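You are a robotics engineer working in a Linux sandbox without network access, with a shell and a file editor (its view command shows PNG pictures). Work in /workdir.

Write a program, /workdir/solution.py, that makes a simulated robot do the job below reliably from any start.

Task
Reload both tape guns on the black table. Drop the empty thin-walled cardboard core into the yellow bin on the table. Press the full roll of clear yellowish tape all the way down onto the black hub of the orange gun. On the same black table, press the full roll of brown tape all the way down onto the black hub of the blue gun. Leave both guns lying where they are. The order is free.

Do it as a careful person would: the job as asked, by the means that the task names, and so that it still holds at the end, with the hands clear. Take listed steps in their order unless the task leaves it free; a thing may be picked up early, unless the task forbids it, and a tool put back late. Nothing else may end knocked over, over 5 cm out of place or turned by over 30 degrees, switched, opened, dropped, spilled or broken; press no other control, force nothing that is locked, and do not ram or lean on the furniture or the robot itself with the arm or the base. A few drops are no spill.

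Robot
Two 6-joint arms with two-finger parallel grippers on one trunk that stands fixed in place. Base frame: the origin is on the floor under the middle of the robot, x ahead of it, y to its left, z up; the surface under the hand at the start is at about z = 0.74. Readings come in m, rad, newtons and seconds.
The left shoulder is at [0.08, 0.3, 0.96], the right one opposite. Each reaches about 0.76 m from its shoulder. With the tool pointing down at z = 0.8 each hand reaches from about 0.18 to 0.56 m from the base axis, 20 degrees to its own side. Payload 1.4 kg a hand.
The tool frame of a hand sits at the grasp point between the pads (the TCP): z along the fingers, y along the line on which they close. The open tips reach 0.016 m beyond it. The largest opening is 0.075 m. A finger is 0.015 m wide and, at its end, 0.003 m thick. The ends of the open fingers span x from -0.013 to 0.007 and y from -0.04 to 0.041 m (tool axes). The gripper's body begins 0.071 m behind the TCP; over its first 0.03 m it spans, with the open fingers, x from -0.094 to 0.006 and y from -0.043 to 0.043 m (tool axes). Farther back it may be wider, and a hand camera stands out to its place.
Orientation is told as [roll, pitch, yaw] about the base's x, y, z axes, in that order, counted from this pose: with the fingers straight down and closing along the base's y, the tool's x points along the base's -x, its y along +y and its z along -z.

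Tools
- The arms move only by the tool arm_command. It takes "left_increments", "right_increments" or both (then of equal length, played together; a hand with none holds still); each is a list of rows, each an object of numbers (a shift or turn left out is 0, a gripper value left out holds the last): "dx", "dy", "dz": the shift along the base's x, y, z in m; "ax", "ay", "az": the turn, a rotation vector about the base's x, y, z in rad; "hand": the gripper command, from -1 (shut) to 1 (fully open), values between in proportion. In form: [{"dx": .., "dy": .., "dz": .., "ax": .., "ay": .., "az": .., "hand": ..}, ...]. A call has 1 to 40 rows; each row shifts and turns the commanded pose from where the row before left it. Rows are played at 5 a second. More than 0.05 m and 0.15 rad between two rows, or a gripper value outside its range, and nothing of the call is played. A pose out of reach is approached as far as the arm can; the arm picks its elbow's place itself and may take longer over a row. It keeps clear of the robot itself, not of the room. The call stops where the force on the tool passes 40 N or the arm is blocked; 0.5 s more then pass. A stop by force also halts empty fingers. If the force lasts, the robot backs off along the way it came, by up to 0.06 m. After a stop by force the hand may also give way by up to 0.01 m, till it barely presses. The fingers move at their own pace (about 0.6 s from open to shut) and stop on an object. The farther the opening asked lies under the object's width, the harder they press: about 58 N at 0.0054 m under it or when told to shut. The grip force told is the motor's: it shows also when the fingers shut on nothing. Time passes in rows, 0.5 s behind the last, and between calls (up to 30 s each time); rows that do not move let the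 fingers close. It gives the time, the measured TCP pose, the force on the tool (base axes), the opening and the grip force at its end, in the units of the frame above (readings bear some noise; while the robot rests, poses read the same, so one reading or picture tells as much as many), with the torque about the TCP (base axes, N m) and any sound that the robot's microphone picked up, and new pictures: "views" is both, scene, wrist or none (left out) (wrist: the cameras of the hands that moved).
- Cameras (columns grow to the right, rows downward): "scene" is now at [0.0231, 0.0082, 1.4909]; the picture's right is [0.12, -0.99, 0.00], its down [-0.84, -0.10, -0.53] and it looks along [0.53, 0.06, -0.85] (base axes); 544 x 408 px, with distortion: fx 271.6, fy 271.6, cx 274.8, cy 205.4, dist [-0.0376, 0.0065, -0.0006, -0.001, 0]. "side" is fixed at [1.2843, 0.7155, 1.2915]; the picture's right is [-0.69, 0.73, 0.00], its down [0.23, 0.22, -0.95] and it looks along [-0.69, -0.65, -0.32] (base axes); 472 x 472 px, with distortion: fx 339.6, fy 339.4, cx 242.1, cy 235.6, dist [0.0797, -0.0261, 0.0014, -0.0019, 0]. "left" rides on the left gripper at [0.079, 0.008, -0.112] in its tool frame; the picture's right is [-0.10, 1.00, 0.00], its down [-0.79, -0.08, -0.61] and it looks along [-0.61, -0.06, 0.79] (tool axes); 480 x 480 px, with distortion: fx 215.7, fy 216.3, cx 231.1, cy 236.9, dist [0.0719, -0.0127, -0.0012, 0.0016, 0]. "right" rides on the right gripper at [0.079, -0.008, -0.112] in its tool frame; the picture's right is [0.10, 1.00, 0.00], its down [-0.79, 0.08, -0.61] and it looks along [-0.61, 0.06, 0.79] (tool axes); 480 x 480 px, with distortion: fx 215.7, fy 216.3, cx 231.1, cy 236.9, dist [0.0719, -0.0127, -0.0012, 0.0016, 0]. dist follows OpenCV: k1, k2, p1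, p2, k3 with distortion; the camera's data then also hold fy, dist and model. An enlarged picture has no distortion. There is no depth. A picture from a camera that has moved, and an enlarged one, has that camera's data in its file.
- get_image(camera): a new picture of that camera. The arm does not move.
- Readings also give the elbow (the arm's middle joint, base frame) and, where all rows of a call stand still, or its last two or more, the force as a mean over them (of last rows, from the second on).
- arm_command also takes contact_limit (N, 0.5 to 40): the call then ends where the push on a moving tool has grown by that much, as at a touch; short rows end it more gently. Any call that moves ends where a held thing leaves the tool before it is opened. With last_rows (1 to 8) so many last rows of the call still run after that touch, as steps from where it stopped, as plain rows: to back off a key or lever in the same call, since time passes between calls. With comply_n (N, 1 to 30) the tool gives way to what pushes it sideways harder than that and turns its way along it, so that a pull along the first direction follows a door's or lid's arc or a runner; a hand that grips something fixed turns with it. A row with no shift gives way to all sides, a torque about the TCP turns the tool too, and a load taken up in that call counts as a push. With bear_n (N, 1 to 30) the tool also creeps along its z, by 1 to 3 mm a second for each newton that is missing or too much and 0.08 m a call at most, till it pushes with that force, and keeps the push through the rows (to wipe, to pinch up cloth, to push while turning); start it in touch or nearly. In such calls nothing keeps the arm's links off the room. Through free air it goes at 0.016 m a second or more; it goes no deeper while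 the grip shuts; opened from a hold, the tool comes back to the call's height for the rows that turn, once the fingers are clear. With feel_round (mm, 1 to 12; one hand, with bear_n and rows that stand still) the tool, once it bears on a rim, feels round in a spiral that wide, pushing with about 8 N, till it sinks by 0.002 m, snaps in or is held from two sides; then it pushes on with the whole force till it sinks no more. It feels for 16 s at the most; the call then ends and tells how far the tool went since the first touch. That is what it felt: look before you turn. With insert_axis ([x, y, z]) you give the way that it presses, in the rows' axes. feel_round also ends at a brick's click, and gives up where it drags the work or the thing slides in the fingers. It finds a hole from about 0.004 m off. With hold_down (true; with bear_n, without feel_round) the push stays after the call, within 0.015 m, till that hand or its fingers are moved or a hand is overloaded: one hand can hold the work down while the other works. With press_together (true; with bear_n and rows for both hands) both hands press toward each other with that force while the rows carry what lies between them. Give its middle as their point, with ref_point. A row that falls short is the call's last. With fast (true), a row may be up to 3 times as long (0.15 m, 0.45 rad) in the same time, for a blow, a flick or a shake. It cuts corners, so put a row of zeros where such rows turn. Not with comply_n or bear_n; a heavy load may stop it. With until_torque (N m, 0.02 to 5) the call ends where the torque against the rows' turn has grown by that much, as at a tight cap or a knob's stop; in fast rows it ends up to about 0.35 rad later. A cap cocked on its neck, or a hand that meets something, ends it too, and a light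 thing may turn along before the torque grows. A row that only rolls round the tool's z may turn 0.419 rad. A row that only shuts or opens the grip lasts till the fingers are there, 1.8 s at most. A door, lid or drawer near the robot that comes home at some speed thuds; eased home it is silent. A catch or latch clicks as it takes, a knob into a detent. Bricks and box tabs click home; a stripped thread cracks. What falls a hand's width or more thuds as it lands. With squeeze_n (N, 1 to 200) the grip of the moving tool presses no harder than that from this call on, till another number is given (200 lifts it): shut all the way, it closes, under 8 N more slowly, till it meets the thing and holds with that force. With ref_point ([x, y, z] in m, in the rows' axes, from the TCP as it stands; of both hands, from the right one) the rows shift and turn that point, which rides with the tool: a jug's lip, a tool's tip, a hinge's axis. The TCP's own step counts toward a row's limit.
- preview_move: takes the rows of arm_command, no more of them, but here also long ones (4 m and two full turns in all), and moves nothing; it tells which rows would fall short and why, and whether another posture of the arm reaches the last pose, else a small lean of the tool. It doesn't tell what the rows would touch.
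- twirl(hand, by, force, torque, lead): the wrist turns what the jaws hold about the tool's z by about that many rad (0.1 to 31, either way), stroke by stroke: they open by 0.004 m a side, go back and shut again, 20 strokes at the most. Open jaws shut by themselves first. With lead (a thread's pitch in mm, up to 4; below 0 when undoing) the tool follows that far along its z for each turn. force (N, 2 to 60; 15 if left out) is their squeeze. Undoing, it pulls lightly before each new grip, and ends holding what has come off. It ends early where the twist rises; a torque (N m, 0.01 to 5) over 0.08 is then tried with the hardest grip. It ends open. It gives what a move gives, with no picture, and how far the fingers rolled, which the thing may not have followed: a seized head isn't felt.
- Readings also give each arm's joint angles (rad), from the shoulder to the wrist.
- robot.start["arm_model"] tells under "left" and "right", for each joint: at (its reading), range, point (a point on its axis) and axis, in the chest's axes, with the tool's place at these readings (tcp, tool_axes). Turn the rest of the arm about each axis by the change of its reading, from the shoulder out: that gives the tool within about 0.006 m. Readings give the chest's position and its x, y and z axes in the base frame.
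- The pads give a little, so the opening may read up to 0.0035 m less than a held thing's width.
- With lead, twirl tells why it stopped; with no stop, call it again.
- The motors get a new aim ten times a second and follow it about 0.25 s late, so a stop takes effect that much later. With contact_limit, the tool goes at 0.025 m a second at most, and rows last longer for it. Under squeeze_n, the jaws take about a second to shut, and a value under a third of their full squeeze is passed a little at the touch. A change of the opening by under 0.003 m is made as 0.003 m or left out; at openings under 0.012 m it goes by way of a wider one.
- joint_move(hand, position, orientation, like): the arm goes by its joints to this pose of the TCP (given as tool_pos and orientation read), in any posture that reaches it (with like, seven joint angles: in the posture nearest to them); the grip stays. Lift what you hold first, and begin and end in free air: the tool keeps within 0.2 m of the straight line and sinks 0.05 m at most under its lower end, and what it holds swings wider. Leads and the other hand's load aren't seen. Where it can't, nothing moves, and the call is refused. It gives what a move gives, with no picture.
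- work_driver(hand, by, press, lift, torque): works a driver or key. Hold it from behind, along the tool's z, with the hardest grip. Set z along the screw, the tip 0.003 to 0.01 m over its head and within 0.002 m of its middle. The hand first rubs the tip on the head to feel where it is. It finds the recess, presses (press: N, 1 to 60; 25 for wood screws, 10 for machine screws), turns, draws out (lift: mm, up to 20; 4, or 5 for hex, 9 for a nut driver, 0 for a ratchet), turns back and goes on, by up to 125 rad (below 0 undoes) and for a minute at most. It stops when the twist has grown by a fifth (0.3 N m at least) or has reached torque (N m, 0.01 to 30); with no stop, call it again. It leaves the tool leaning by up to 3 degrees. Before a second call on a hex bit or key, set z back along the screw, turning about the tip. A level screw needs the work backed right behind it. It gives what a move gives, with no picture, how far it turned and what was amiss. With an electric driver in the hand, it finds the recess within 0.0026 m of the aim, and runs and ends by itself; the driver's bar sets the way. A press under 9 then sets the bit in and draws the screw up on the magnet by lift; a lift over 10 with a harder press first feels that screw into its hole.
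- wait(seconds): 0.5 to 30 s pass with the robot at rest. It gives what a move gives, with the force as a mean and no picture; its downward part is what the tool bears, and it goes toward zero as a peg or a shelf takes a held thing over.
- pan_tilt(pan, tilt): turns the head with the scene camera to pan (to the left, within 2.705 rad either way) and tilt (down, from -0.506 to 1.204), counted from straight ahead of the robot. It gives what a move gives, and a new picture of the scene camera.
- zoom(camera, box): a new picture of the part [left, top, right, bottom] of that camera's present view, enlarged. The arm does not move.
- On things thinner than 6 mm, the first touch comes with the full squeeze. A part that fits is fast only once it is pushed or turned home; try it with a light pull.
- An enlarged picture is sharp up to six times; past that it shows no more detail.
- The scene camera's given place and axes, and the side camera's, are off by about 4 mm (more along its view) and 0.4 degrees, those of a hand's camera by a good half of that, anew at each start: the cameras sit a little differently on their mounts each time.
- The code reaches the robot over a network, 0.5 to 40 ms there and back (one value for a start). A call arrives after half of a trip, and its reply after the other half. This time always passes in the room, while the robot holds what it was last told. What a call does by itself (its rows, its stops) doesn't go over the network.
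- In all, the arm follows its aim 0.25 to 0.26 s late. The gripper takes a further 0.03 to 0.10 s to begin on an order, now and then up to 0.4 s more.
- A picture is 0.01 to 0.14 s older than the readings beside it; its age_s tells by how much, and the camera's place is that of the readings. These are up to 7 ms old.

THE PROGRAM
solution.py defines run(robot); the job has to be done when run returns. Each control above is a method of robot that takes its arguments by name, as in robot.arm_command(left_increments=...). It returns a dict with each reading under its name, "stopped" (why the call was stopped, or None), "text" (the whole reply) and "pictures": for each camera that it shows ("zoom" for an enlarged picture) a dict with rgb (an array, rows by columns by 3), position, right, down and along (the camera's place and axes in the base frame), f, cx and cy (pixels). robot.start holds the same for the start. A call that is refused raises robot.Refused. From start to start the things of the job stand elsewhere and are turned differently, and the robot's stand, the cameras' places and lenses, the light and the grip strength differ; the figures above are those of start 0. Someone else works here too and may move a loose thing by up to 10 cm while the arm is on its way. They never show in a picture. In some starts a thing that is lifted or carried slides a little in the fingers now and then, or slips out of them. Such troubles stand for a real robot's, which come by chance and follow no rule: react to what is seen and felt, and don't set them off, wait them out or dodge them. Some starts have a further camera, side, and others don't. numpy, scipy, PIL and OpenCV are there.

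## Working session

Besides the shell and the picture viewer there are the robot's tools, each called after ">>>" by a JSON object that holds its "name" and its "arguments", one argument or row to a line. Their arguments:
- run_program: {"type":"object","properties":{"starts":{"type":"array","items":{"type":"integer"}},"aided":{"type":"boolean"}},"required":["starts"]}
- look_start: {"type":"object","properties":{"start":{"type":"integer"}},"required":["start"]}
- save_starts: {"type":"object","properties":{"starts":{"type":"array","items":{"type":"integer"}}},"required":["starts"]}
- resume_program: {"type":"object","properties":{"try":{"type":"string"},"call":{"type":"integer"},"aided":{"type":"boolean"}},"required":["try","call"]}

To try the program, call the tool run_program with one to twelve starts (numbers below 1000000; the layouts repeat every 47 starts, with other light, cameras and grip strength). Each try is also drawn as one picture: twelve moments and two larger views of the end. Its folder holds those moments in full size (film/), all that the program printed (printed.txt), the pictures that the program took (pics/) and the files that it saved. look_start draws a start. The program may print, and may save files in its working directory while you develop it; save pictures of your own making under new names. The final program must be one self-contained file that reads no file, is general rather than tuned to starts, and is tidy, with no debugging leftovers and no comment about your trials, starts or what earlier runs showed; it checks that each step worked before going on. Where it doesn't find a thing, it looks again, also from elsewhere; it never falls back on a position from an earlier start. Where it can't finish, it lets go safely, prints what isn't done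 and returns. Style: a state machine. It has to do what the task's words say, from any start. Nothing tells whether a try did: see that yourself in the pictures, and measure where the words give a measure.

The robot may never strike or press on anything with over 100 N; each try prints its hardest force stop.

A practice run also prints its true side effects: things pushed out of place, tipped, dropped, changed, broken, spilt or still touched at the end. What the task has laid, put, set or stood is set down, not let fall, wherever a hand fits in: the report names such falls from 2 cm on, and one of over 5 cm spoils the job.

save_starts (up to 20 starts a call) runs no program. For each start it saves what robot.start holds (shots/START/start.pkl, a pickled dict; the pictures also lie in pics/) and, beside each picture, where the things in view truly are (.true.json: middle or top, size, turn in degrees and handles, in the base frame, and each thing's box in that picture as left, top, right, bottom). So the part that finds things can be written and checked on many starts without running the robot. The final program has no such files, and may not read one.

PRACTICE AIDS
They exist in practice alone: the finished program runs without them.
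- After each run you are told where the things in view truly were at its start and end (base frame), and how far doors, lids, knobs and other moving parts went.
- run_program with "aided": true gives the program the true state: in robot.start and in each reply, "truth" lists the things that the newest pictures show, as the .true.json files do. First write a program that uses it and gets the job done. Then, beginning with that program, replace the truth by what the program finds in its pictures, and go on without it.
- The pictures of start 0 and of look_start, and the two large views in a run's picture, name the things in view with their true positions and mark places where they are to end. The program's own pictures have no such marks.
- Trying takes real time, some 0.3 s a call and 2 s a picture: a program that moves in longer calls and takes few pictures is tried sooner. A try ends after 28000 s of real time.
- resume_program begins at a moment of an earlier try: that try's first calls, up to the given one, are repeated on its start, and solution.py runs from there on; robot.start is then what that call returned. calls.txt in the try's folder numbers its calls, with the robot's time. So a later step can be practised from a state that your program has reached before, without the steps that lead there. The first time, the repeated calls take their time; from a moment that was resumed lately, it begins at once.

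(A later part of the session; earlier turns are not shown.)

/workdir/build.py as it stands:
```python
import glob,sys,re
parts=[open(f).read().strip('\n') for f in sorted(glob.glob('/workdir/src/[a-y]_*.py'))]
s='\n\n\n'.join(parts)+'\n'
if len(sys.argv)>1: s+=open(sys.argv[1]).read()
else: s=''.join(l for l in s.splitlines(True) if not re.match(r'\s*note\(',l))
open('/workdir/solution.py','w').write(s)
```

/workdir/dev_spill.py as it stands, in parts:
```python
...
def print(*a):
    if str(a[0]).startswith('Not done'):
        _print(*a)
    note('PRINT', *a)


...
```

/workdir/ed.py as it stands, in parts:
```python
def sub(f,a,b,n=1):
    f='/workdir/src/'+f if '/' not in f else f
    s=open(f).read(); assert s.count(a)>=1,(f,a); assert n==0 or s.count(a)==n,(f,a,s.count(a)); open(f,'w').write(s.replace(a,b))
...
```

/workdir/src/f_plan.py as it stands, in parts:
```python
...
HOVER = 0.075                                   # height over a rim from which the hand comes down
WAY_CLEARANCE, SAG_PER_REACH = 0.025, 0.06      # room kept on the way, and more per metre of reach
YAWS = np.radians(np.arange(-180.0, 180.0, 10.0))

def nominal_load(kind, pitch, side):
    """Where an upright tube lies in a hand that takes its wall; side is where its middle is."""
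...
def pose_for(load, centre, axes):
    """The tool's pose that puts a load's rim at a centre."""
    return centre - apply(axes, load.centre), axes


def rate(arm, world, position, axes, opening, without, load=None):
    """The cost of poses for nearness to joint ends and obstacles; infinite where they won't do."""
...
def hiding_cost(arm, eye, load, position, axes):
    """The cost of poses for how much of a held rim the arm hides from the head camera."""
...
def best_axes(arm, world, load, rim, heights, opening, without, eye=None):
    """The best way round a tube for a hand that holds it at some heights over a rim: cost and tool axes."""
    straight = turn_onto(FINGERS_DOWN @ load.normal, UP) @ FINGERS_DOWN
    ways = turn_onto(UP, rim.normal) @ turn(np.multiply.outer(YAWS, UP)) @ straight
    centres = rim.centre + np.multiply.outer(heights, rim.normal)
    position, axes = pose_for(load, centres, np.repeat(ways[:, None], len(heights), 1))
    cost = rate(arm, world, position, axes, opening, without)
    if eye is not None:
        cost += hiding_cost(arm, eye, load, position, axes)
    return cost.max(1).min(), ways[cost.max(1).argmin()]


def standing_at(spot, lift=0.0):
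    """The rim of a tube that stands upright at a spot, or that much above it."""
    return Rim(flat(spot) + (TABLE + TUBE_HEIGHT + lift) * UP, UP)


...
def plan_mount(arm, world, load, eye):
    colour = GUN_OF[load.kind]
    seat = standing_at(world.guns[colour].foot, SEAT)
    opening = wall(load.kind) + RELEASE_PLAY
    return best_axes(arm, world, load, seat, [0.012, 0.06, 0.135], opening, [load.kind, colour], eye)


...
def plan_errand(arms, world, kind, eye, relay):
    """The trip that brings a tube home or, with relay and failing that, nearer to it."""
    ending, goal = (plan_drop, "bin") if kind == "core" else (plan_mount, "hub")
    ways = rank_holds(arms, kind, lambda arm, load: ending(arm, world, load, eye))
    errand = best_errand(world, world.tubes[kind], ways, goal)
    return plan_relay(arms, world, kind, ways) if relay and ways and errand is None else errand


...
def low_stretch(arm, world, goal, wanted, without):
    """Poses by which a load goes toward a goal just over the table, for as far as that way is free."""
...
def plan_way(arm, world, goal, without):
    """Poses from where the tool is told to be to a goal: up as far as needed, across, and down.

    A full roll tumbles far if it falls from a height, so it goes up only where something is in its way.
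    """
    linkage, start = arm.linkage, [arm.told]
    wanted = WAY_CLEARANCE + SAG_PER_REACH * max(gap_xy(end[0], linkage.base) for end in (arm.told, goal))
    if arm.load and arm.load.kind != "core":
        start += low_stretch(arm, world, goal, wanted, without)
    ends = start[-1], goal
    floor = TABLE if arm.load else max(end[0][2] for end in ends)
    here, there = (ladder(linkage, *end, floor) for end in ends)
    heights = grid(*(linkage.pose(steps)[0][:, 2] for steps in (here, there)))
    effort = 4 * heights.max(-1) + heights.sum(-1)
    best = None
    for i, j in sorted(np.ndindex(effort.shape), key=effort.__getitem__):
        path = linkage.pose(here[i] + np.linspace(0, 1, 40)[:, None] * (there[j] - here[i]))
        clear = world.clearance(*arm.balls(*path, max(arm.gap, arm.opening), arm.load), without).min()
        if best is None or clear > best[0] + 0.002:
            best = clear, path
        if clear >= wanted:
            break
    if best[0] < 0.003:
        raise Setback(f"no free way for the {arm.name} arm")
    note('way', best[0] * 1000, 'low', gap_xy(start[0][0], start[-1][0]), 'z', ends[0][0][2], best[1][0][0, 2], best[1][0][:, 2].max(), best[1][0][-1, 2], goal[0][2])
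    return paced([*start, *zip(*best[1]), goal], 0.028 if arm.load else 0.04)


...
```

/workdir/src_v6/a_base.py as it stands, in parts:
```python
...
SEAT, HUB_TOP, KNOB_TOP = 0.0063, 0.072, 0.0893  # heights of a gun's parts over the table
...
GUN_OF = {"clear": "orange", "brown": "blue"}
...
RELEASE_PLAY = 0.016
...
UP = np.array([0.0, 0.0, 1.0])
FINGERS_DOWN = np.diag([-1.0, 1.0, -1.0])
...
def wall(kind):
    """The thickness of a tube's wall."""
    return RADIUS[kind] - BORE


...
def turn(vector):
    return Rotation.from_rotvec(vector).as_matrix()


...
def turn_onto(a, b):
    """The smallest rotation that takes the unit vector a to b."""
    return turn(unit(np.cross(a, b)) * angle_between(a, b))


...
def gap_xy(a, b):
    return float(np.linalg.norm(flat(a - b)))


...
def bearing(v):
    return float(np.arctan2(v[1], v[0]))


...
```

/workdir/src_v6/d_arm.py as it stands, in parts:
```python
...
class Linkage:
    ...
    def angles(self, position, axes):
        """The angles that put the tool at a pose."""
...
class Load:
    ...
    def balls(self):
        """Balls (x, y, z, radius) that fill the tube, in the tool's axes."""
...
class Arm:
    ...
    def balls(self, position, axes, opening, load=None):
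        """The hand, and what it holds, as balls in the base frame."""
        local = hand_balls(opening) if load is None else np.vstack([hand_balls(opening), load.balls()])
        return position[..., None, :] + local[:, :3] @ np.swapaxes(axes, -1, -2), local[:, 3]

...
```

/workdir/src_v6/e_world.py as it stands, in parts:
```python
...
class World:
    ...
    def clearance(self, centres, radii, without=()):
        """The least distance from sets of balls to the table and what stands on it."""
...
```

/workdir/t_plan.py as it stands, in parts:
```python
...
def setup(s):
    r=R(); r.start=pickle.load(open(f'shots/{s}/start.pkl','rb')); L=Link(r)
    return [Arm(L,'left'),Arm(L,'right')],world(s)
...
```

```bash
cd /workdir; cp -r src src_v7; python3 t_plan.py $(seq 0 46) > /tmp/plan_before.txt 2>&1 &
cat > /tmp/e.py <<'E'
import sys; sys.path.insert(0,'/workdir')
from ed import *
E
cat ed.py; wait; cat > t_yaw.py <<'E'
from t_plan import *
for s in map(int,sys.argv[1:]):
    arms,w=setup(s); line='%2d'%s
    eye=np.array([0.023,0,1.49])
    for k in N:
        e=plan_errand(arms,w,k,eye,True)
        if e is None: line+=' | %s NONE'%k; continue
        if e.spot is not None:
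            line+=' | relay %s %s'%(e.arm.name[0],e.spot[:2]); w.tubes[k]=standing_at(e.spot); e=plan_errand(arms,w,k,eye,True)
        L=e.arm.linkage
        def marg(Q,c): 
            el=L.angles(*pose_for(e.load,c,Q))[2]
            return 1000*((L.upper+L.fore)-np.sqrt(L.upper**2+L.fore**2+2*L.upper*L.fore*np.cos(max(el,0))))
        yaw=lambda Q: np.degrees(bearing(np.cross(Q[:,1],UP)))
        line+=' | %s %s p%2.0f s%+d y%4.0f m%3.0f'%(k,e.arm.name[0],np.degrees(np.arctan2(-e.load.normal[0], -e.load.normal[2])),np.sign(e.load.centre[1]),yaw(e.axes),marg(e.axes,w.tubes[k].centre+0.1*UP))
        if k=='core': del w.tubes['core']
        else:
            c,Q=plan_mount(e.arm,w,e.load,eye); seat=standing_at(w.guns[GUN_OF[k]].foot,SEAT)
            line+=' -> y%4.0f m%3.0f'%(yaw(Q),marg(Q,seat.centre+0.135*UP)); w.tubes[k]=seat
    print(line)
E
python3 t_yaw.py $(seq 0 46) | tee /tmp/yaw_before.txt
```

```text
def sub(f,a,b,n=1):
    f='/workdir/src/'+f if '/' not in f else f
    s=open(f).read(); assert s.count(a)>=1,(f,a); assert n==0 or s.count(a)==n,(f,a,s.count(a)); open(f,'w').write(s.replace(a,b))
def between(f,a,b,new):
    """replace from the start of a up to (not including) b"""
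    f='/workdir/src/'+f if '/' not in f else f
    s=open(f).read(); i=s.index(a); j=len(s) if b is None else s.index(b,i); open(f,'w').write(s[:i]+new+s[j:])
 0 | core r p35 s+1 y  30 m237 | clear r p25 s+1 y   0 m236 -> y  50 m 30 | brown l p20 s-1 y  70 m265 -> y   0 m 68
 1 | core r p40 s+1 y  50 m255 | clear r p25 s+1 y -20 m179 -> y -10 m 67 | brown l p25 s-1 y -20 m228 -> y -10 m 31
 2 | core r p40 s+1 y  50 m286 | clear r p25 s+1 y -10 m 84 -> y -10 m104 | brown l p25 s-1 y  30 m178 -> y -10 m 74
 3 | core r p35 s+1 y  40 m191 | clear r p25 s+1 y   0 m 90 -> y  50 m 30 | brown l p20 s-1 y -20 m222 -> y   0 m 68
 4 | core r p40 s+1 y  30 m252 | clear r p30 s+1 y -30 m 21 -> y -10 m102 | brown l p25 s-1 y  10 m209 -> y -10 m 22
 5 | core r p35 s+1 y  50 m269 | clear r p25 s+1 y -10 m177 -> y -10 m104 | brown l p25 s-1 y  30 m199 -> y -10 m 75
 6 | core r p40 s+1 y   0 m285 | clear r p25 s+1 y -30 m 65 -> y -10 m 84 | brown l p25 s-1 y -10 m244 -> y -10 m 22
 7 | core r p35 s+1 y  70 m284 | clear r p25 s+1 y -30 m205 -> y -10 m123 | brown l p25 s-1 y  10 m106 -> y -20 m 57
 8 | core r p40 s+1 y  60 m286 | clear r p25 s+1 y   0 m 90 -> y -10 m 45 | brown l p25 s-1 y  40 m142 -> y   0 m 44
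 9 | core r p35 s+1 y  30 m266 | clear r p25 s+1 y -10 m 87 -> y -10 m123 | brown l p20 s-1 y  10 m229 -> y -10 m 44
10 | core r p35 s+1 y  60 m270 | clear r p25 s+1 y -10 m165 -> y -10 m 45 | brown l p25 s-1 y  30 m197 -> y   0 m 43
11 | core r p35 s+1 y  70 m203 | clear r p20 s-1 y -60 m255 -> y -30 m 56 | relay l [0.62 0.06] | brown r p55 s+1 y  30 m 30 -> y  10 m 22
12 | core r p40 s+1 y  60 m287 | clear r p25 s+1 y -30 m138 -> y -10 m 84 | brown l p25 s-1 y  10 m179 -> y -10 m 22
13 | core r p40 s+1 y  30 m263 | clear r p25 s+1 y -10 m 79 -> y -10 m 45 | brown l p20 s-1 y  10 m232 -> y   0 m 23
14 | core r p40 s+1 y  80 m283 | clear r p20 s-1 y -60 m222 -> y -30 m 56 | brown r p55 s+1 y   0 m 34 -> y  10 m 22
15 | core r p35 s+1 y  70 m271 | clear r p25 s+1 y   0 m 84 -> y -10 m 45 | brown l p25 s-1 y  10 m208 -> y   0 m 44
16 | core r p40 s+1 y  70 m283 | clear r p25 s+1 y -20 m157 -> y -10 m137 | brown l p25 s-1 y  10 m162 -> y -20 m 43
17 | core r p40 s+1 y  30 m292 | clear r p25 s+1 y -10 m 80 -> y -10 m104 | brown l p25 s-1 y -30 m232 -> y -10 m 75
18 | core r p35 s+1 y  50 m250 | clear r p25 s+1 y -30 m 85 -> y -10 m 84 | brown l p25 s-1 y -10 m226 -> y -10 m 22
19 | core r p40 s+1 y  20 m276 | clear r p25 s+1 y -30 m137 -> y -10 m123 | brown l p20 s-1 y -30 m232 -> y -10 m 44
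20 | core r p35 s+1 y  40 m210 | clear r p25 s+1 y -10 m140 -> y  50 m 30 | brown l p25 s-1 y  20 m236 -> y   0 m 88
21 | core r p35 s+1 y  50 m280 | clear r p25 s+1 y -10 m187 -> y  50 m 30 | brown l p25 s-1 y -20 m230 -> y   0 m 88
22 | core r p35 s+1 y  60 m272 | clear r p25 s+1 y -20 m168 -> y -10 m104 | brown l p20 s-1 y  60 m234 -> y -10 m 55
23 | core r p35 s+1 y  50 m249 | clear r p25 s+1 y -20 m147 -> y -10 m104 | brown l p25 s-1 y  20 m 98 -> y -10 m 75
24 | core r p35 s+1 y  50 m266 | clear r p25 s+1 y -10 m113 -> y -10 m 45 | brown l p20 s-1 y  30 m218 -> y   0 m 23
25 | core r p35 s+1 y  40 m251 | clear r p25 s+1 y -30 m119 -> y -10 m 84 | brown l p25 s-1 y   0 m171 -> y -10 m 22
26 | core r p35 s+1 y  20 m264 | clear r p20 s+1 y -30 m215 -> y -10 m106 | brown l p25 s-1 y   0 m 75 -> y -20 m 57
27 | core r p35 s+1 y  40 m229 | clear r p25 s+1 y -30 m171 -> y -10 m137 | brown l p25 s-1 y  10 m111 -> y -20 m 43
28 | core r p35 s+1 y  70 m272 | clear r p25 s+1 y -20 m206 -> y -10 m 84 | brown l p25 s-1 y   0 m118 -> y -10 m 22
29 | core r p35 s+1 y  40 m267 | clear r p25 s+1 y -30 m138 -> y -10 m104 | brown l p25 s-1 y  10 m239 -> y -10 m 74
30 | core r p35 s+1 y  40 m265 | clear r p25 s+1 y -20 m149 -> y -10 m104 | brown l p25 s-1 y  30 m217 -> y -10 m 75
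31 | core r p35 s+1 y  30 m207 | clear r p25 s+1 y -10 m158 -> y -10 m 45 | brown l p25 s-1 y  30 m210 -> y   0 m 44
32 | core r p35 s+1 y  40 m259 | clear r p25 s+1 y -30 m174 -> y -10 m123 | brown l p25 s-1 y  20 m125 -> y -20 m 57
33 | core r p35 s+1 y  70 m269 | clear r p25 s+1 y   0 m102 -> y -10 m 67 | brown l p25 s-1 y  10 m102 -> y -10 m 32
34 | core r p40 s+1 y  70 m283 | clear r p25 s+1 y -10 m146 -> y -10 m 45 | brown l p25 s-1 y  40 m204 -> y   0 m 44
35 | core r p40 s+1 y  60 m237 | clear r p25 s+1 y -10 m190 -> y  50 m 30 | brown l p25 s-1 y  30 m138 -> y   0 m 88
36 | core r p35 s+1 y  40 m274 | clear r p25 s+1 y -20 m109 -> y -10 m 84 | brown l p25 s-1 y -10 m248 -> y -10 m 22
37 | core r p35 s+1 y  70 m278 | clear r p25 s+1 y   0 m140 -> y  50 m 30 | brown l p25 s-1 y  30 m 90 -> y   0 m 88
38 | core r p35 s+1 y  40 m239 | clear r p25 s+1 y  10 m 75 -> y  50 m 30 | brown l p25 s-1 y  30 m125 -> y   0 m 88
39 | core r p40 s+1 y  70 m290 | clear r p25 s+1 y -30 m124 -> y -10 m137 | brown l p25 s-1 y   0 m182 -> y -20 m 43
40 | core r p35 s+1 y  50 m273 | clear r p25 s+1 y -20 m 91 -> y -10 m104 | brown l p25 s-1 y  20 m194 -> y -10 m 75
41 | core r p35 s+1 y  60 m261 | clear r p25 s+1 y  10 m 63 -> y  50 m 30 | brown l p25 s-1 y  50 m181 -> y   0 m 88
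42 | core r p35 s+1 y  40 m247 | clear r p25 s+1 y -10 m103 -> y -10 m 45 | brown l p25 s-1 y  20 m155 -> y   0 m 43
43 | core r p35 s+1 y  30 m250 | clear r p25 s+1 y -20 m129 -> y -10 m104 | brown l p25 s-1 y  20 m127 -> y -10 m 75
44 | core r p35 s+1 y  70 m268 | clear r p25 s+1 y -30 m209 -> y -10 m 84 | brown l p25 s-1 y  20 m 94 -> y -10 m 22
45 | core r p40 s+1 y  70 m273 | clear r p25 s+1 y -30 m 92 -> y -10 m 84 | brown l p25 s-1 y   0 m 66 -> y -10 m 22
46 | core r p35 s+1 y  50 m257 | clear r p25 s+1 y -30 m 73 -> y -10 m 97 | brown l p30 s-1 y  10 m194 -> y -20 m 22
```

```bash
cd /workdir; cat > /tmp/e.py <<'E'
import sys; sys.path.insert(0,'/workdir')
from ed import *
sub('f_plan.py','''WAY_CLEARANCE, SAG_PER_REACH = 0.025, 0.06      # room kept on the way, and more per metre of reach
''','''WAY_CLEARANCE, SAG = 0.025, 0.13                # room kept on the way, and more per squared metre of reach
BENT_ELBOW = 0.85                               # a straighter arm has little reach left to make up for its sag
''')
sub('f_plan.py','''    return cost.max(1).min(), ways[cost.max(1).argmin()]
''','''    elbow = arm.linkage.angles(position, axes)[..., 2].min(1)
    cost = cost.max(1) + 2.5 * np.maximum(BENT_ELBOW - elbow, 0)
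    return cost.min(), ways[cost.argmin()]
''')
sub('f_plan.py','''WAY_CLEARANCE + SAG_PER_REACH * max(gap_xy(end[0], linkage.base) for end in (arm.told, goal))''','''WAY_CLEARANCE + SAG * max(gap_xy(end[0], linkage.base) for end in (arm.told, goal)) ** 2''')
E
python3 /tmp/e.py; python3 build.py; python3 t_yaw.py $(seq 0 46) > /tmp/yaw_after.txt; diff /tmp/yaw_before.txt /tmp/yaw_after.txt | grep '^[<>]' | sort -k2,2n -s
```

```text
<  0 | core r p35 s+1 y  30 m237 | clear r p25 s+1 y   0 m236 -> y  50 m 30 | brown l p20 s-1 y  70 m265 -> y   0 m 68
>  0 | core r p35 s+1 y  30 m237 | clear r p25 s+1 y   0 m236 -> y -10 m 52 | brown l p20 s-1 y  70 m265 -> y   0 m 68
<  1 | core r p40 s+1 y  50 m255 | clear r p25 s+1 y -20 m179 -> y -10 m 67 | brown l p25 s-1 y -20 m228 -> y -10 m 31
>  1 | core r p40 s+1 y  50 m255 | clear r p25 s+1 y -20 m179 -> y -10 m 67 | brown l p25 s-1 y -20 m228 -> y  10 m 42
<  3 | core r p35 s+1 y  40 m191 | clear r p25 s+1 y   0 m 90 -> y  50 m 30 | brown l p20 s-1 y -20 m222 -> y   0 m 68
>  3 | core r p35 s+1 y  40 m191 | clear r p25 s+1 y   0 m 90 -> y -10 m 52 | brown l p20 s-1 y -20 m222 -> y   0 m 68
<  4 | core r p40 s+1 y  30 m252 | clear r p30 s+1 y -30 m 21 -> y -10 m102 | brown l p25 s-1 y  10 m209 -> y -10 m 22
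>  4 | core r p40 s+1 y  30 m252 | clear r p35 s+1 y -30 m 42 -> y -10 m120 | brown l p30 s-1 y  10 m229 -> y   0 m 47
<  6 | core r p40 s+1 y   0 m285 | clear r p25 s+1 y -30 m 65 -> y -10 m 84 | brown l p25 s-1 y -10 m244 -> y -10 m 22
>  6 | core r p40 s+1 y   0 m285 | clear r p25 s+1 y -30 m 65 -> y -10 m 84 | brown l p30 s-1 y -20 m254 -> y   0 m 47
<  8 | core r p40 s+1 y  60 m286 | clear r p25 s+1 y   0 m 90 -> y -10 m 45 | brown l p25 s-1 y  40 m142 -> y   0 m 44
>  8 | core r p40 s+1 y  60 m286 | clear r p25 s+1 y   0 m 90 -> y -10 m 45 | brown l p25 s-1 y  40 m142 -> y  10 m 49
<  9 | core r p35 s+1 y  30 m266 | clear r p25 s+1 y -10 m 87 -> y -10 m123 | brown l p20 s-1 y  10 m229 -> y -10 m 44
>  9 | core r p35 s+1 y  30 m266 | clear r p25 s+1 y -10 m 87 -> y -10 m123 | brown l p25 s-1 y   0 m240 -> y -20 m 57
< 10 | core r p35 s+1 y  60 m270 | clear r p25 s+1 y -10 m165 -> y -10 m 45 | brown l p25 s-1 y  30 m197 -> y   0 m 43
> 10 | core r p35 s+1 y  60 m270 | clear r p25 s+1 y -10 m165 -> y -10 m 45 | brown l p25 s-1 y  30 m197 -> y  10 m 49
< 11 | core r p35 s+1 y  70 m203 | clear r p20 s-1 y -60 m255 -> y -30 m 56 | relay l [0.62 0.06] | brown r p55 s+1 y  30 m 30 -> y  10 m 22
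> 11 | core r p35 s+1 y  70 m203 | clear r p20 s-1 y -60 m255 -> y -30 m 56 | relay l [0.62 0.06] | brown r p60 s+1 y  30 m 47 -> y  10 m 40
< 12 | core r p40 s+1 y  60 m287 | clear r p25 s+1 y -30 m138 -> y -10 m 84 | brown l p25 s-1 y  10 m179 -> y -10 m 22
> 12 | core r p40 s+1 y  60 m287 | clear r p25 s+1 y -30 m138 -> y -10 m 84 | brown l p30 s-1 y  10 m199 -> y   0 m 47
< 13 | core r p40 s+1 y  30 m263 | clear r p25 s+1 y -10 m 79 -> y -10 m 45 | brown l p20 s-1 y  10 m232 -> y   0 m 23
> 13 | core r p40 s+1 y  30 m263 | clear r p25 s+1 y -10 m 79 -> y -10 m 45 | brown l p25 s-1 y -10 m233 -> y  10 m 49
< 14 | core r p40 s+1 y  80 m283 | clear r p20 s-1 y -60 m222 -> y -30 m 56 | brown r p55 s+1 y   0 m 34 -> y  10 m 22
> 14 | core r p40 s+1 y  80 m283 | clear r p20 s-1 y -60 m222 -> y -30 m 56 | brown r p60 s+1 y   0 m 51 -> y  10 m 40
< 15 | core r p35 s+1 y  70 m271 | clear r p25 s+1 y   0 m 84 -> y -10 m 45 | brown l p25 s-1 y  10 m208 -> y   0 m 44
> 15 | core r p35 s+1 y  70 m271 | clear r p25 s+1 y   0 m 84 -> y -10 m 45 | brown l p25 s-1 y  10 m208 -> y  10 m 49
< 16 | core r p40 s+1 y  70 m283 | clear r p25 s+1 y -20 m157 -> y -10 m137 | brown l p25 s-1 y  10 m162 -> y -20 m 43
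> 16 | core r p40 s+1 y  70 m283 | clear r p25 s+1 y -20 m157 -> y -10 m137 | brown l p25 s-1 y  10 m162 -> y -10 m 49
< 18 | core r p35 s+1 y  50 m250 | clear r p25 s+1 y -30 m 85 -> y -10 m 84 | brown l p25 s-1 y -10 m226 -> y -10 m 22
> 18 | core r p35 s+1 y  50 m250 | clear r p25 s+1 y -30 m 85 -> y -10 m 84 | brown l p30 s-1 y -10 m245 -> y   0 m 47
< 20 | core r p35 s+1 y  40 m210 | clear r p25 s+1 y -10 m140 -> y  50 m 30 | brown l p25 s-1 y  20 m236 -> y   0 m 88
> 20 | core r p35 s+1 y  40 m210 | clear r p25 s+1 y -10 m140 -> y -10 m 52 | brown l p25 s-1 y  20 m236 -> y   0 m 88
< 21 | core r p35 s+1 y  50 m280 | clear r p25 s+1 y -10 m187 -> y  50 m 30 | brown l p25 s-1 y -20 m230 -> y   0 m 88
> 21 | core r p35 s+1 y  50 m280 | clear r p25 s+1 y -10 m187 -> y -10 m 53 | brown l p25 s-1 y -20 m230 -> y   0 m 88
< 24 | core r p35 s+1 y  50 m266 | clear r p25 s+1 y -10 m113 -> y -10 m 45 | brown l p20 s-1 y  30 m218 -> y   0 m 23
> 24 | core r p35 s+1 y  50 m266 | clear r p25 s+1 y -10 m113 -> y -10 m 45 | brown l p25 s-1 y  50 m245 -> y  10 m 49
< 25 | core r p35 s+1 y  40 m251 | clear r p25 s+1 y -30 m119 -> y -10 m 84 | brown l p25 s-1 y   0 m171 -> y -10 m 22
> 25 | core r p35 s+1 y  40 m251 | clear r p25 s+1 y -30 m119 -> y -10 m 84 | brown l p30 s-1 y   0 m191 -> y   0 m 47
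< 27 | core r p35 s+1 y  40 m229 | clear r p25 s+1 y -30 m171 -> y -10 m137 | brown l p25 s-1 y  10 m111 -> y -20 m 43
> 27 | core r p35 s+1 y  40 m229 | clear r p25 s+1 y -30 m171 -> y -10 m137 | brown l p25 s-1 y  10 m111 -> y -10 m 49
< 28 | core r p35 s+1 y  70 m272 | clear r p25 s+1 y -20 m206 -> y -10 m 84 | brown l p25 s-1 y   0 m118 -> y -10 m 22
> 28 | core r p35 s+1 y  70 m272 | clear r p25 s+1 y -20 m206 -> y -10 m 84 | brown l p30 s-1 y   0 m139 -> y   0 m 47
< 31 | core r p35 s+1 y  30 m207 | clear r p25 s+1 y -10 m158 -> y -10 m 45 | brown l p25 s-1 y  30 m210 -> y   0 m 44
> 31 | core r p35 s+1 y  30 m207 | clear r p25 s+1 y -10 m158 -> y -10 m 45 | brown l p25 s-1 y  30 m210 -> y  10 m 49
< 33 | core r p35 s+1 y  70 m269 | clear r p25 s+1 y   0 m102 -> y -10 m 67 | brown l p25 s-1 y  10 m102 -> y -10 m 32
> 33 | core r p35 s+1 y  70 m269 | clear r p25 s+1 y   0 m102 -> y -10 m 67 | brown l p25 s-1 y  10 m102 -> y  10 m 42
< 34 | core r p40 s+1 y  70 m283 | clear r p25 s+1 y -10 m146 -> y -10 m 45 | brown l p25 s-1 y  40 m204 -> y   0 m 44
> 34 | core r p40 s+1 y  70 m283 | clear r p25 s+1 y -10 m146 -> y -10 m 45 | brown l p25 s-1 y  40 m204 -> y  10 m 49
< 35 | core r p40 s+1 y  60 m237 | clear r p25 s+1 y -10 m190 -> y  50 m 30 | brown l p25 s-1 y  30 m138 -> y   0 m 88
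> 35 | core r p40 s+1 y  60 m237 | clear r p25 s+1 y -10 m190 -> y -10 m 53 | brown l p25 s-1 y  30 m138 -> y   0 m 88
< 36 | core r p35 s+1 y  40 m274 | clear r p25 s+1 y -20 m109 -> y -10 m 84 | brown l p25 s-1 y -10 m248 -> y -10 m 22
> 36 | core r p35 s+1 y  40 m274 | clear r p25 s+1 y -20 m109 -> y -10 m 84 | brown l p30 s-1 y -20 m257 -> y   0 m 47
< 37 | core r p35 s+1 y  70 m278 | clear r p25 s+1 y   0 m140 -> y  50 m 30 | brown l p25 s-1 y  30 m 90 -> y   0 m 88
> 37 | core r p35 s+1 y  70 m278 | clear r p25 s+1 y   0 m140 -> y -10 m 53 | brown l p25 s-1 y  30 m 90 -> y   0 m 88
< 38 | core r p35 s+1 y  40 m239 | clear r p25 s+1 y  10 m 75 -> y  50 m 30 | brown l p25 s-1 y  30 m125 -> y   0 m 88
> 38 | core r p35 s+1 y  40 m239 | clear r p25 s+1 y  10 m 75 -> y -10 m 52 | brown l p25 s-1 y  30 m125 -> y   0 m 88
< 39 | core r p40 s+1 y  70 m290 | clear r p25 s+1 y -30 m124 -> y -10 m137 | brown l p25 s-1 y   0 m182 -> y -20 m 43
> 39 | core r p40 s+1 y  70 m290 | clear r p25 s+1 y -30 m124 -> y -10 m137 | brown l p25 s-1 y   0 m182 -> y -10 m 49
< 41 | core r p35 s+1 y  60 m261 | clear r p25 s+1 y  10 m 63 -> y  50 m 30 | brown l p25 s-1 y  50 m181 -> y   0 m 88
> 41 | core r p35 s+1 y  60 m261 | clear r p25 s+1 y  10 m 63 -> y -10 m 52 | brown l p25 s-1 y  50 m181 -> y   0 m 88
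< 42 | core r p35 s+1 y  40 m247 | clear r p25 s+1 y -10 m103 -> y -10 m 45 | brown l p25 s-1 y  20 m155 -> y   0 m 43
> 42 | core r p35 s+1 y  40 m247 | clear r p25 s+1 y -10 m103 -> y -10 m 45 | brown l p25 s-1 y  20 m155 -> y  10 m 49
< 44 | core r p35 s+1 y  70 m268 | clear r p25 s+1 y -30 m209 -> y -10 m 84 | brown l p25 s-1 y  20 m 94 -> y -10 m 22
> 44 | core r p35 s+1 y  70 m268 | clear r p25 s+1 y -30 m209 -> y -10 m 84 | brown l p30 s-1 y  20 m115 -> y   0 m 47
< 45 | core r p40 s+1 y  70 m273 | clear r p25 s+1 y -30 m 92 -> y -10 m 84 | brown l p25 s-1 y   0 m 66 -> y -10 m 22
> 45 | core r p40 s+1 y  70 m273 | clear r p25 s+1 y -30 m 92 -> y -10 m 84 | brown l p30 s-1 y   0 m 87 -> y   0 m 47
< 46 | core r p35 s+1 y  50 m257 | clear r p25 s+1 y -30 m 73 -> y -10 m 97 | brown l p30 s-1 y  10 m194 -> y -20 m 22
> 46 | core r p35 s+1 y  50 m257 | clear r p25 s+1 y -30 m 73 -> y -10 m 97 | brown l p35 s-1 y  10 m215 -> y -10 m 49
```

```bash
cd /workdir; cat > /tmp/e.py <<'E'
import sys; sys.path.insert(0,'/workdir')
from ed import *
sub('f_plan.py','BENT_ELBOW = 0.85 ','BENT_ELBOW = 0.75 ')
sub('f_plan.py','cost.max(1) + 2.5 * np.maximum(BENT_ELBOW','cost.max(1) + 4 * np.maximum(BENT_ELBOW')
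E
python3 /tmp/e.py; python3 build.py; python3 t_yaw.py $(seq 0 46) > /tmp/yaw_after.txt; diff /tmp/yaw_before.txt /tmp/yaw_after.txt | grep '^[>]' | sort -k2,2n -s
cat > /tmp/y.py <<'E'
import sys; sys.path.insert(0,'/workdir')
from t_plan import *
for s,a,k,pitch,side,yaws in ((0,1,'clear',25,1,range(-30,71,10)),(6,0,'brown',30,-1,range(-30,41,10))):
    arms,w=setup(s); arm=arms[a]; L=arm.linkage; del w.tubes['core']
    seat=standing_at(w.guns[GUN_OF[k]].foot,SEAT)
    load=nominal_load(k,np.radians(pitch),side)
    straight = turn_onto(FINGERS_DOWN @ load.normal, UP) @ FINGERS_DOWN
    for yaw in yaws:
        Q=turn(np.radians(yaw)*UP)@straight
        H=[0.012,0.06,0.135]
        p,Qs=pose_for(load,seat.centre+np.multiply.outer(H,UP),np.repeat(Q[None],3,0))
        print(s,yaw,L.angles(p,Qs)[...,2].round(2),'rate',rate(arm,w,p,Qs,wall(k)+RELEASE_PLAY,[k,GUN_OF[k]]).round(2),'hide',hiding_cost(arm,np.array([0.023,0,1.49]),load,p,Qs).round(2),'clear',w.clearance(*arm.balls(p,Qs,wall(k)+RELEASE_PLAY),[k,GUN_OF[k]]).round(3))
E
python3 /tmp/y.py
```

```text
>  0 | core r p35 s+1 y  30 m237 | clear r p25 s+1 y   0 m236 -> y -10 m 52 | brown l p20 s-1 y  70 m265 -> y   0 m 68
>  1 | core r p40 s+1 y  50 m255 | clear r p25 s+1 y -20 m179 -> y -10 m 67 | brown l p25 s-1 y -20 m228 -> y   0 m 38
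>  3 | core r p35 s+1 y  40 m191 | clear r p25 s+1 y   0 m 90 -> y -10 m 52 | brown l p20 s-1 y -20 m222 -> y   0 m 68
>  4 | core r p40 s+1 y  30 m252 | clear r p35 s+1 y -20 m 36 -> y -10 m120 | brown l p30 s-1 y  10 m229 -> y -10 m 43
>  6 | core r p40 s+1 y   0 m285 | clear r p25 s+1 y -30 m 65 -> y -10 m 84 | brown l p30 s-1 y -20 m254 -> y -10 m 43
> 11 | core r p35 s+1 y  70 m203 | clear r p20 s-1 y -60 m255 -> y -30 m 56 | relay l [0.62 0.06] | brown r p60 s+1 y  30 m 47 -> y  10 m 40
> 12 | core r p40 s+1 y  60 m287 | clear r p25 s+1 y -30 m138 -> y -10 m 84 | brown l p30 s-1 y  10 m199 -> y -10 m 43
> 13 | core r p40 s+1 y  30 m263 | clear r p25 s+1 y -10 m 79 -> y -10 m 45 | brown l p25 s-1 y -10 m233 -> y   0 m 44
> 14 | core r p40 s+1 y  80 m283 | clear r p20 s-1 y -60 m222 -> y -30 m 56 | brown r p60 s+1 y   0 m 51 -> y  10 m 40
> 18 | core r p35 s+1 y  50 m250 | clear r p25 s+1 y -30 m 85 -> y -10 m 84 | brown l p30 s-1 y -10 m245 -> y -10 m 43
> 20 | core r p35 s+1 y  40 m210 | clear r p25 s+1 y -10 m140 -> y -10 m 52 | brown l p25 s-1 y  20 m236 -> y   0 m 88
> 21 | core r p35 s+1 y  50 m280 | clear r p25 s+1 y -10 m187 -> y -10 m 53 | brown l p25 s-1 y -20 m230 -> y   0 m 88
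> 24 | core r p35 s+1 y  50 m266 | clear r p25 s+1 y -10 m113 -> y -10 m 45 | brown l p25 s-1 y  50 m245 -> y   0 m 44
> 25 | core r p35 s+1 y  40 m251 | clear r p25 s+1 y -30 m119 -> y -10 m 84 | brown l p30 s-1 y   0 m191 -> y -10 m 43
> 28 | core r p35 s+1 y  70 m272 | clear r p25 s+1 y -20 m206 -> y -10 m 84 | brown l p30 s-1 y   0 m139 -> y -10 m 42
> 33 | core r p35 s+1 y  70 m269 | clear r p25 s+1 y   0 m102 -> y -10 m 67 | brown l p25 s-1 y  10 m102 -> y   0 m 38
> 35 | core r p40 s+1 y  60 m237 | clear r p25 s+1 y -10 m190 -> y -10 m 53 | brown l p25 s-1 y  30 m138 -> y   0 m 88
> 36 | core r p35 s+1 y  40 m274 | clear r p25 s+1 y -20 m109 -> y -10 m 84 | brown l p30 s-1 y -20 m257 -> y -10 m 43
> 37 | core r p35 s+1 y  70 m278 | clear r p25 s+1 y   0 m140 -> y -10 m 53 | brown l p25 s-1 y  30 m 90 -> y   0 m 88
> 38 | core r p35 s+1 y  40 m239 | clear r p25 s+1 y  10 m 75 -> y -10 m 52 | brown l p25 s-1 y  30 m125 -> y   0 m 88
> 41 | core r p35 s+1 y  60 m261 | clear r p25 s+1 y  10 m 63 -> y -10 m 52 | brown l p25 s-1 y  50 m181 -> y   0 m 88
> 44 | core r p35 s+1 y  70 m268 | clear r p25 s+1 y -30 m209 -> y -10 m 84 | brown l p30 s-1 y  20 m115 -> y -10 m 42
> 45 | core r p40 s+1 y  70 m273 | clear r p25 s+1 y -30 m 92 -> y -10 m 84 | brown l p30 s-1 y   0 m 87 -> y -10 m 43
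> 46 | core r p35 s+1 y  50 m257 | clear r p25 s+1 y -30 m 73 -> y -10 m 97 | brown l p35 s-1 y  10 m215 -> y -20 m 43
0 -30 [1.17 1.06 0.79] rate [0.46 0.44 0.61] hide [2.  1.5 1. ] clear [0.048 0.061 0.122]
0 -20 [1.22 1.12 0.86] rate [0.41 0.39 0.37] hide [1.  0.5 1. ] clear [0.037 0.053 0.117]
0 -10 [1.26 1.16 0.91] rate [0.35 0.33 0.32] hide [0.  0.5 0.5] clear [0.026 0.046 0.113]
0 0 [1.27 1.18 0.93] rate [1.   0.28 0.26] hide [0.  0.5 0. ] clear [0.018 0.041 0.11 ]
0 10 [1.27 1.17 0.93] rate [1.37 0.23 0.21] hide [0. 0. 0.] clear [0.014 0.038 0.109]
0 20 [1.25 1.15 0.9 ] rate [1.59 0.18 0.16] hide [0. 0. 0.] clear [0.011 0.036 0.108]
0 30 [1.21 1.11 0.86] rate [1.52 0.13 0.12] hide [0. 0. 0.] clear [0.011 0.038 0.109]
0 40 [1.15 1.05 0.78] rate [1.04 0.16 0.14] hide [0. 0. 0.] clear [0.016 0.041 0.11 ]
0 50 [1.08 0.97 0.68] rate [0.76 0.23 0.22] hide [0. 0. 0.] clear [0.02  0.046 0.112]
0 60 [0.99 0.87 0.55] rate [1.4  0.31 0.3 ] hide [0. 0. 0.] clear [0.014 0.043 0.114]
0 70 [0.88 0.75 0.34] rate [1.85 0.38 1.2 ] hide [0. 0. 0.] clear [0.01  0.041 0.113]
6 -30 [1.03 0.93 0.63] rate [0.31 0.29 0.28] hide [0. 0. 0.] clear [0.058 0.073 0.132]
6 -20 [1.11 1.01 0.74] rate [0.23 0.21 0.19] hide [0. 0. 0.] clear [0.062 0.077 0.134]
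6 -10 [1.17 1.07 0.82] rate [0.21 0.19 0.18] hide [0. 0. 0.] clear [0.067 0.081 0.137]
6 0 [1.2  1.11 0.86] rate [0.26 0.24 0.23] hide [0. 0. 0.] clear [0.069 0.085 0.139]
6 10 [1.21 1.12 0.87] rate [0.31 0.29 0.28] hide [0. 0. 0.] clear [0.069 0.089 0.142]
6 20 [1.2  1.1  0.85] rate [0.37 0.35 0.33] hide [0.5 0.  0.5] clear [0.069 0.093 0.145]
6 30 [1.16 1.06 0.8 ] rate [0.43 0.41 0.39] hide [0.5 0.  1. ] clear [0.069 0.097 0.147]
6 40 [1.1  0.99 0.71] rate [0.49 0.46 0.45] hide [1.5 1.  2. ] clear [0.069 0.101 0.149]
```

```bash
cd /workdir
python3 build.py dev_tail.py; cat summ.py; cat sl.sh
```

```text
import sys,glob,re
for d in sorted(glob.glob(f'/workdir/runs/{sys.argv[1]}_start*'),key=lambda d:int(d.split('start')[1])):
    try: L=[l.strip()[2:] for l in open(d+'/log.txt')]
    except Exception: print(d,'no log'); continue
    print('==',d.split('/')[-1],' '.join(l.split()[1][:4].lower() for l in L if l.startswith('=====') and 'CHOOSE' not in l))
    for i,l in enumerate(L):
        if l.startswith('SETBACK') or '!!' in l or 'Error' in l: print('    ',i+1,l[:250])
for d in runs/$1_start*; do echo -n "$d: "; grep -h "# load\|!! stopped\|===== GRASP" $d/log.txt | sed 's/.*depth \([0-9.-]*\).*/\1/; s/.*stopped in row \([0-9]*\).*/LOST\1/; s/.*GRASP /| /' | tr '\n' ' '; echo; done
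```

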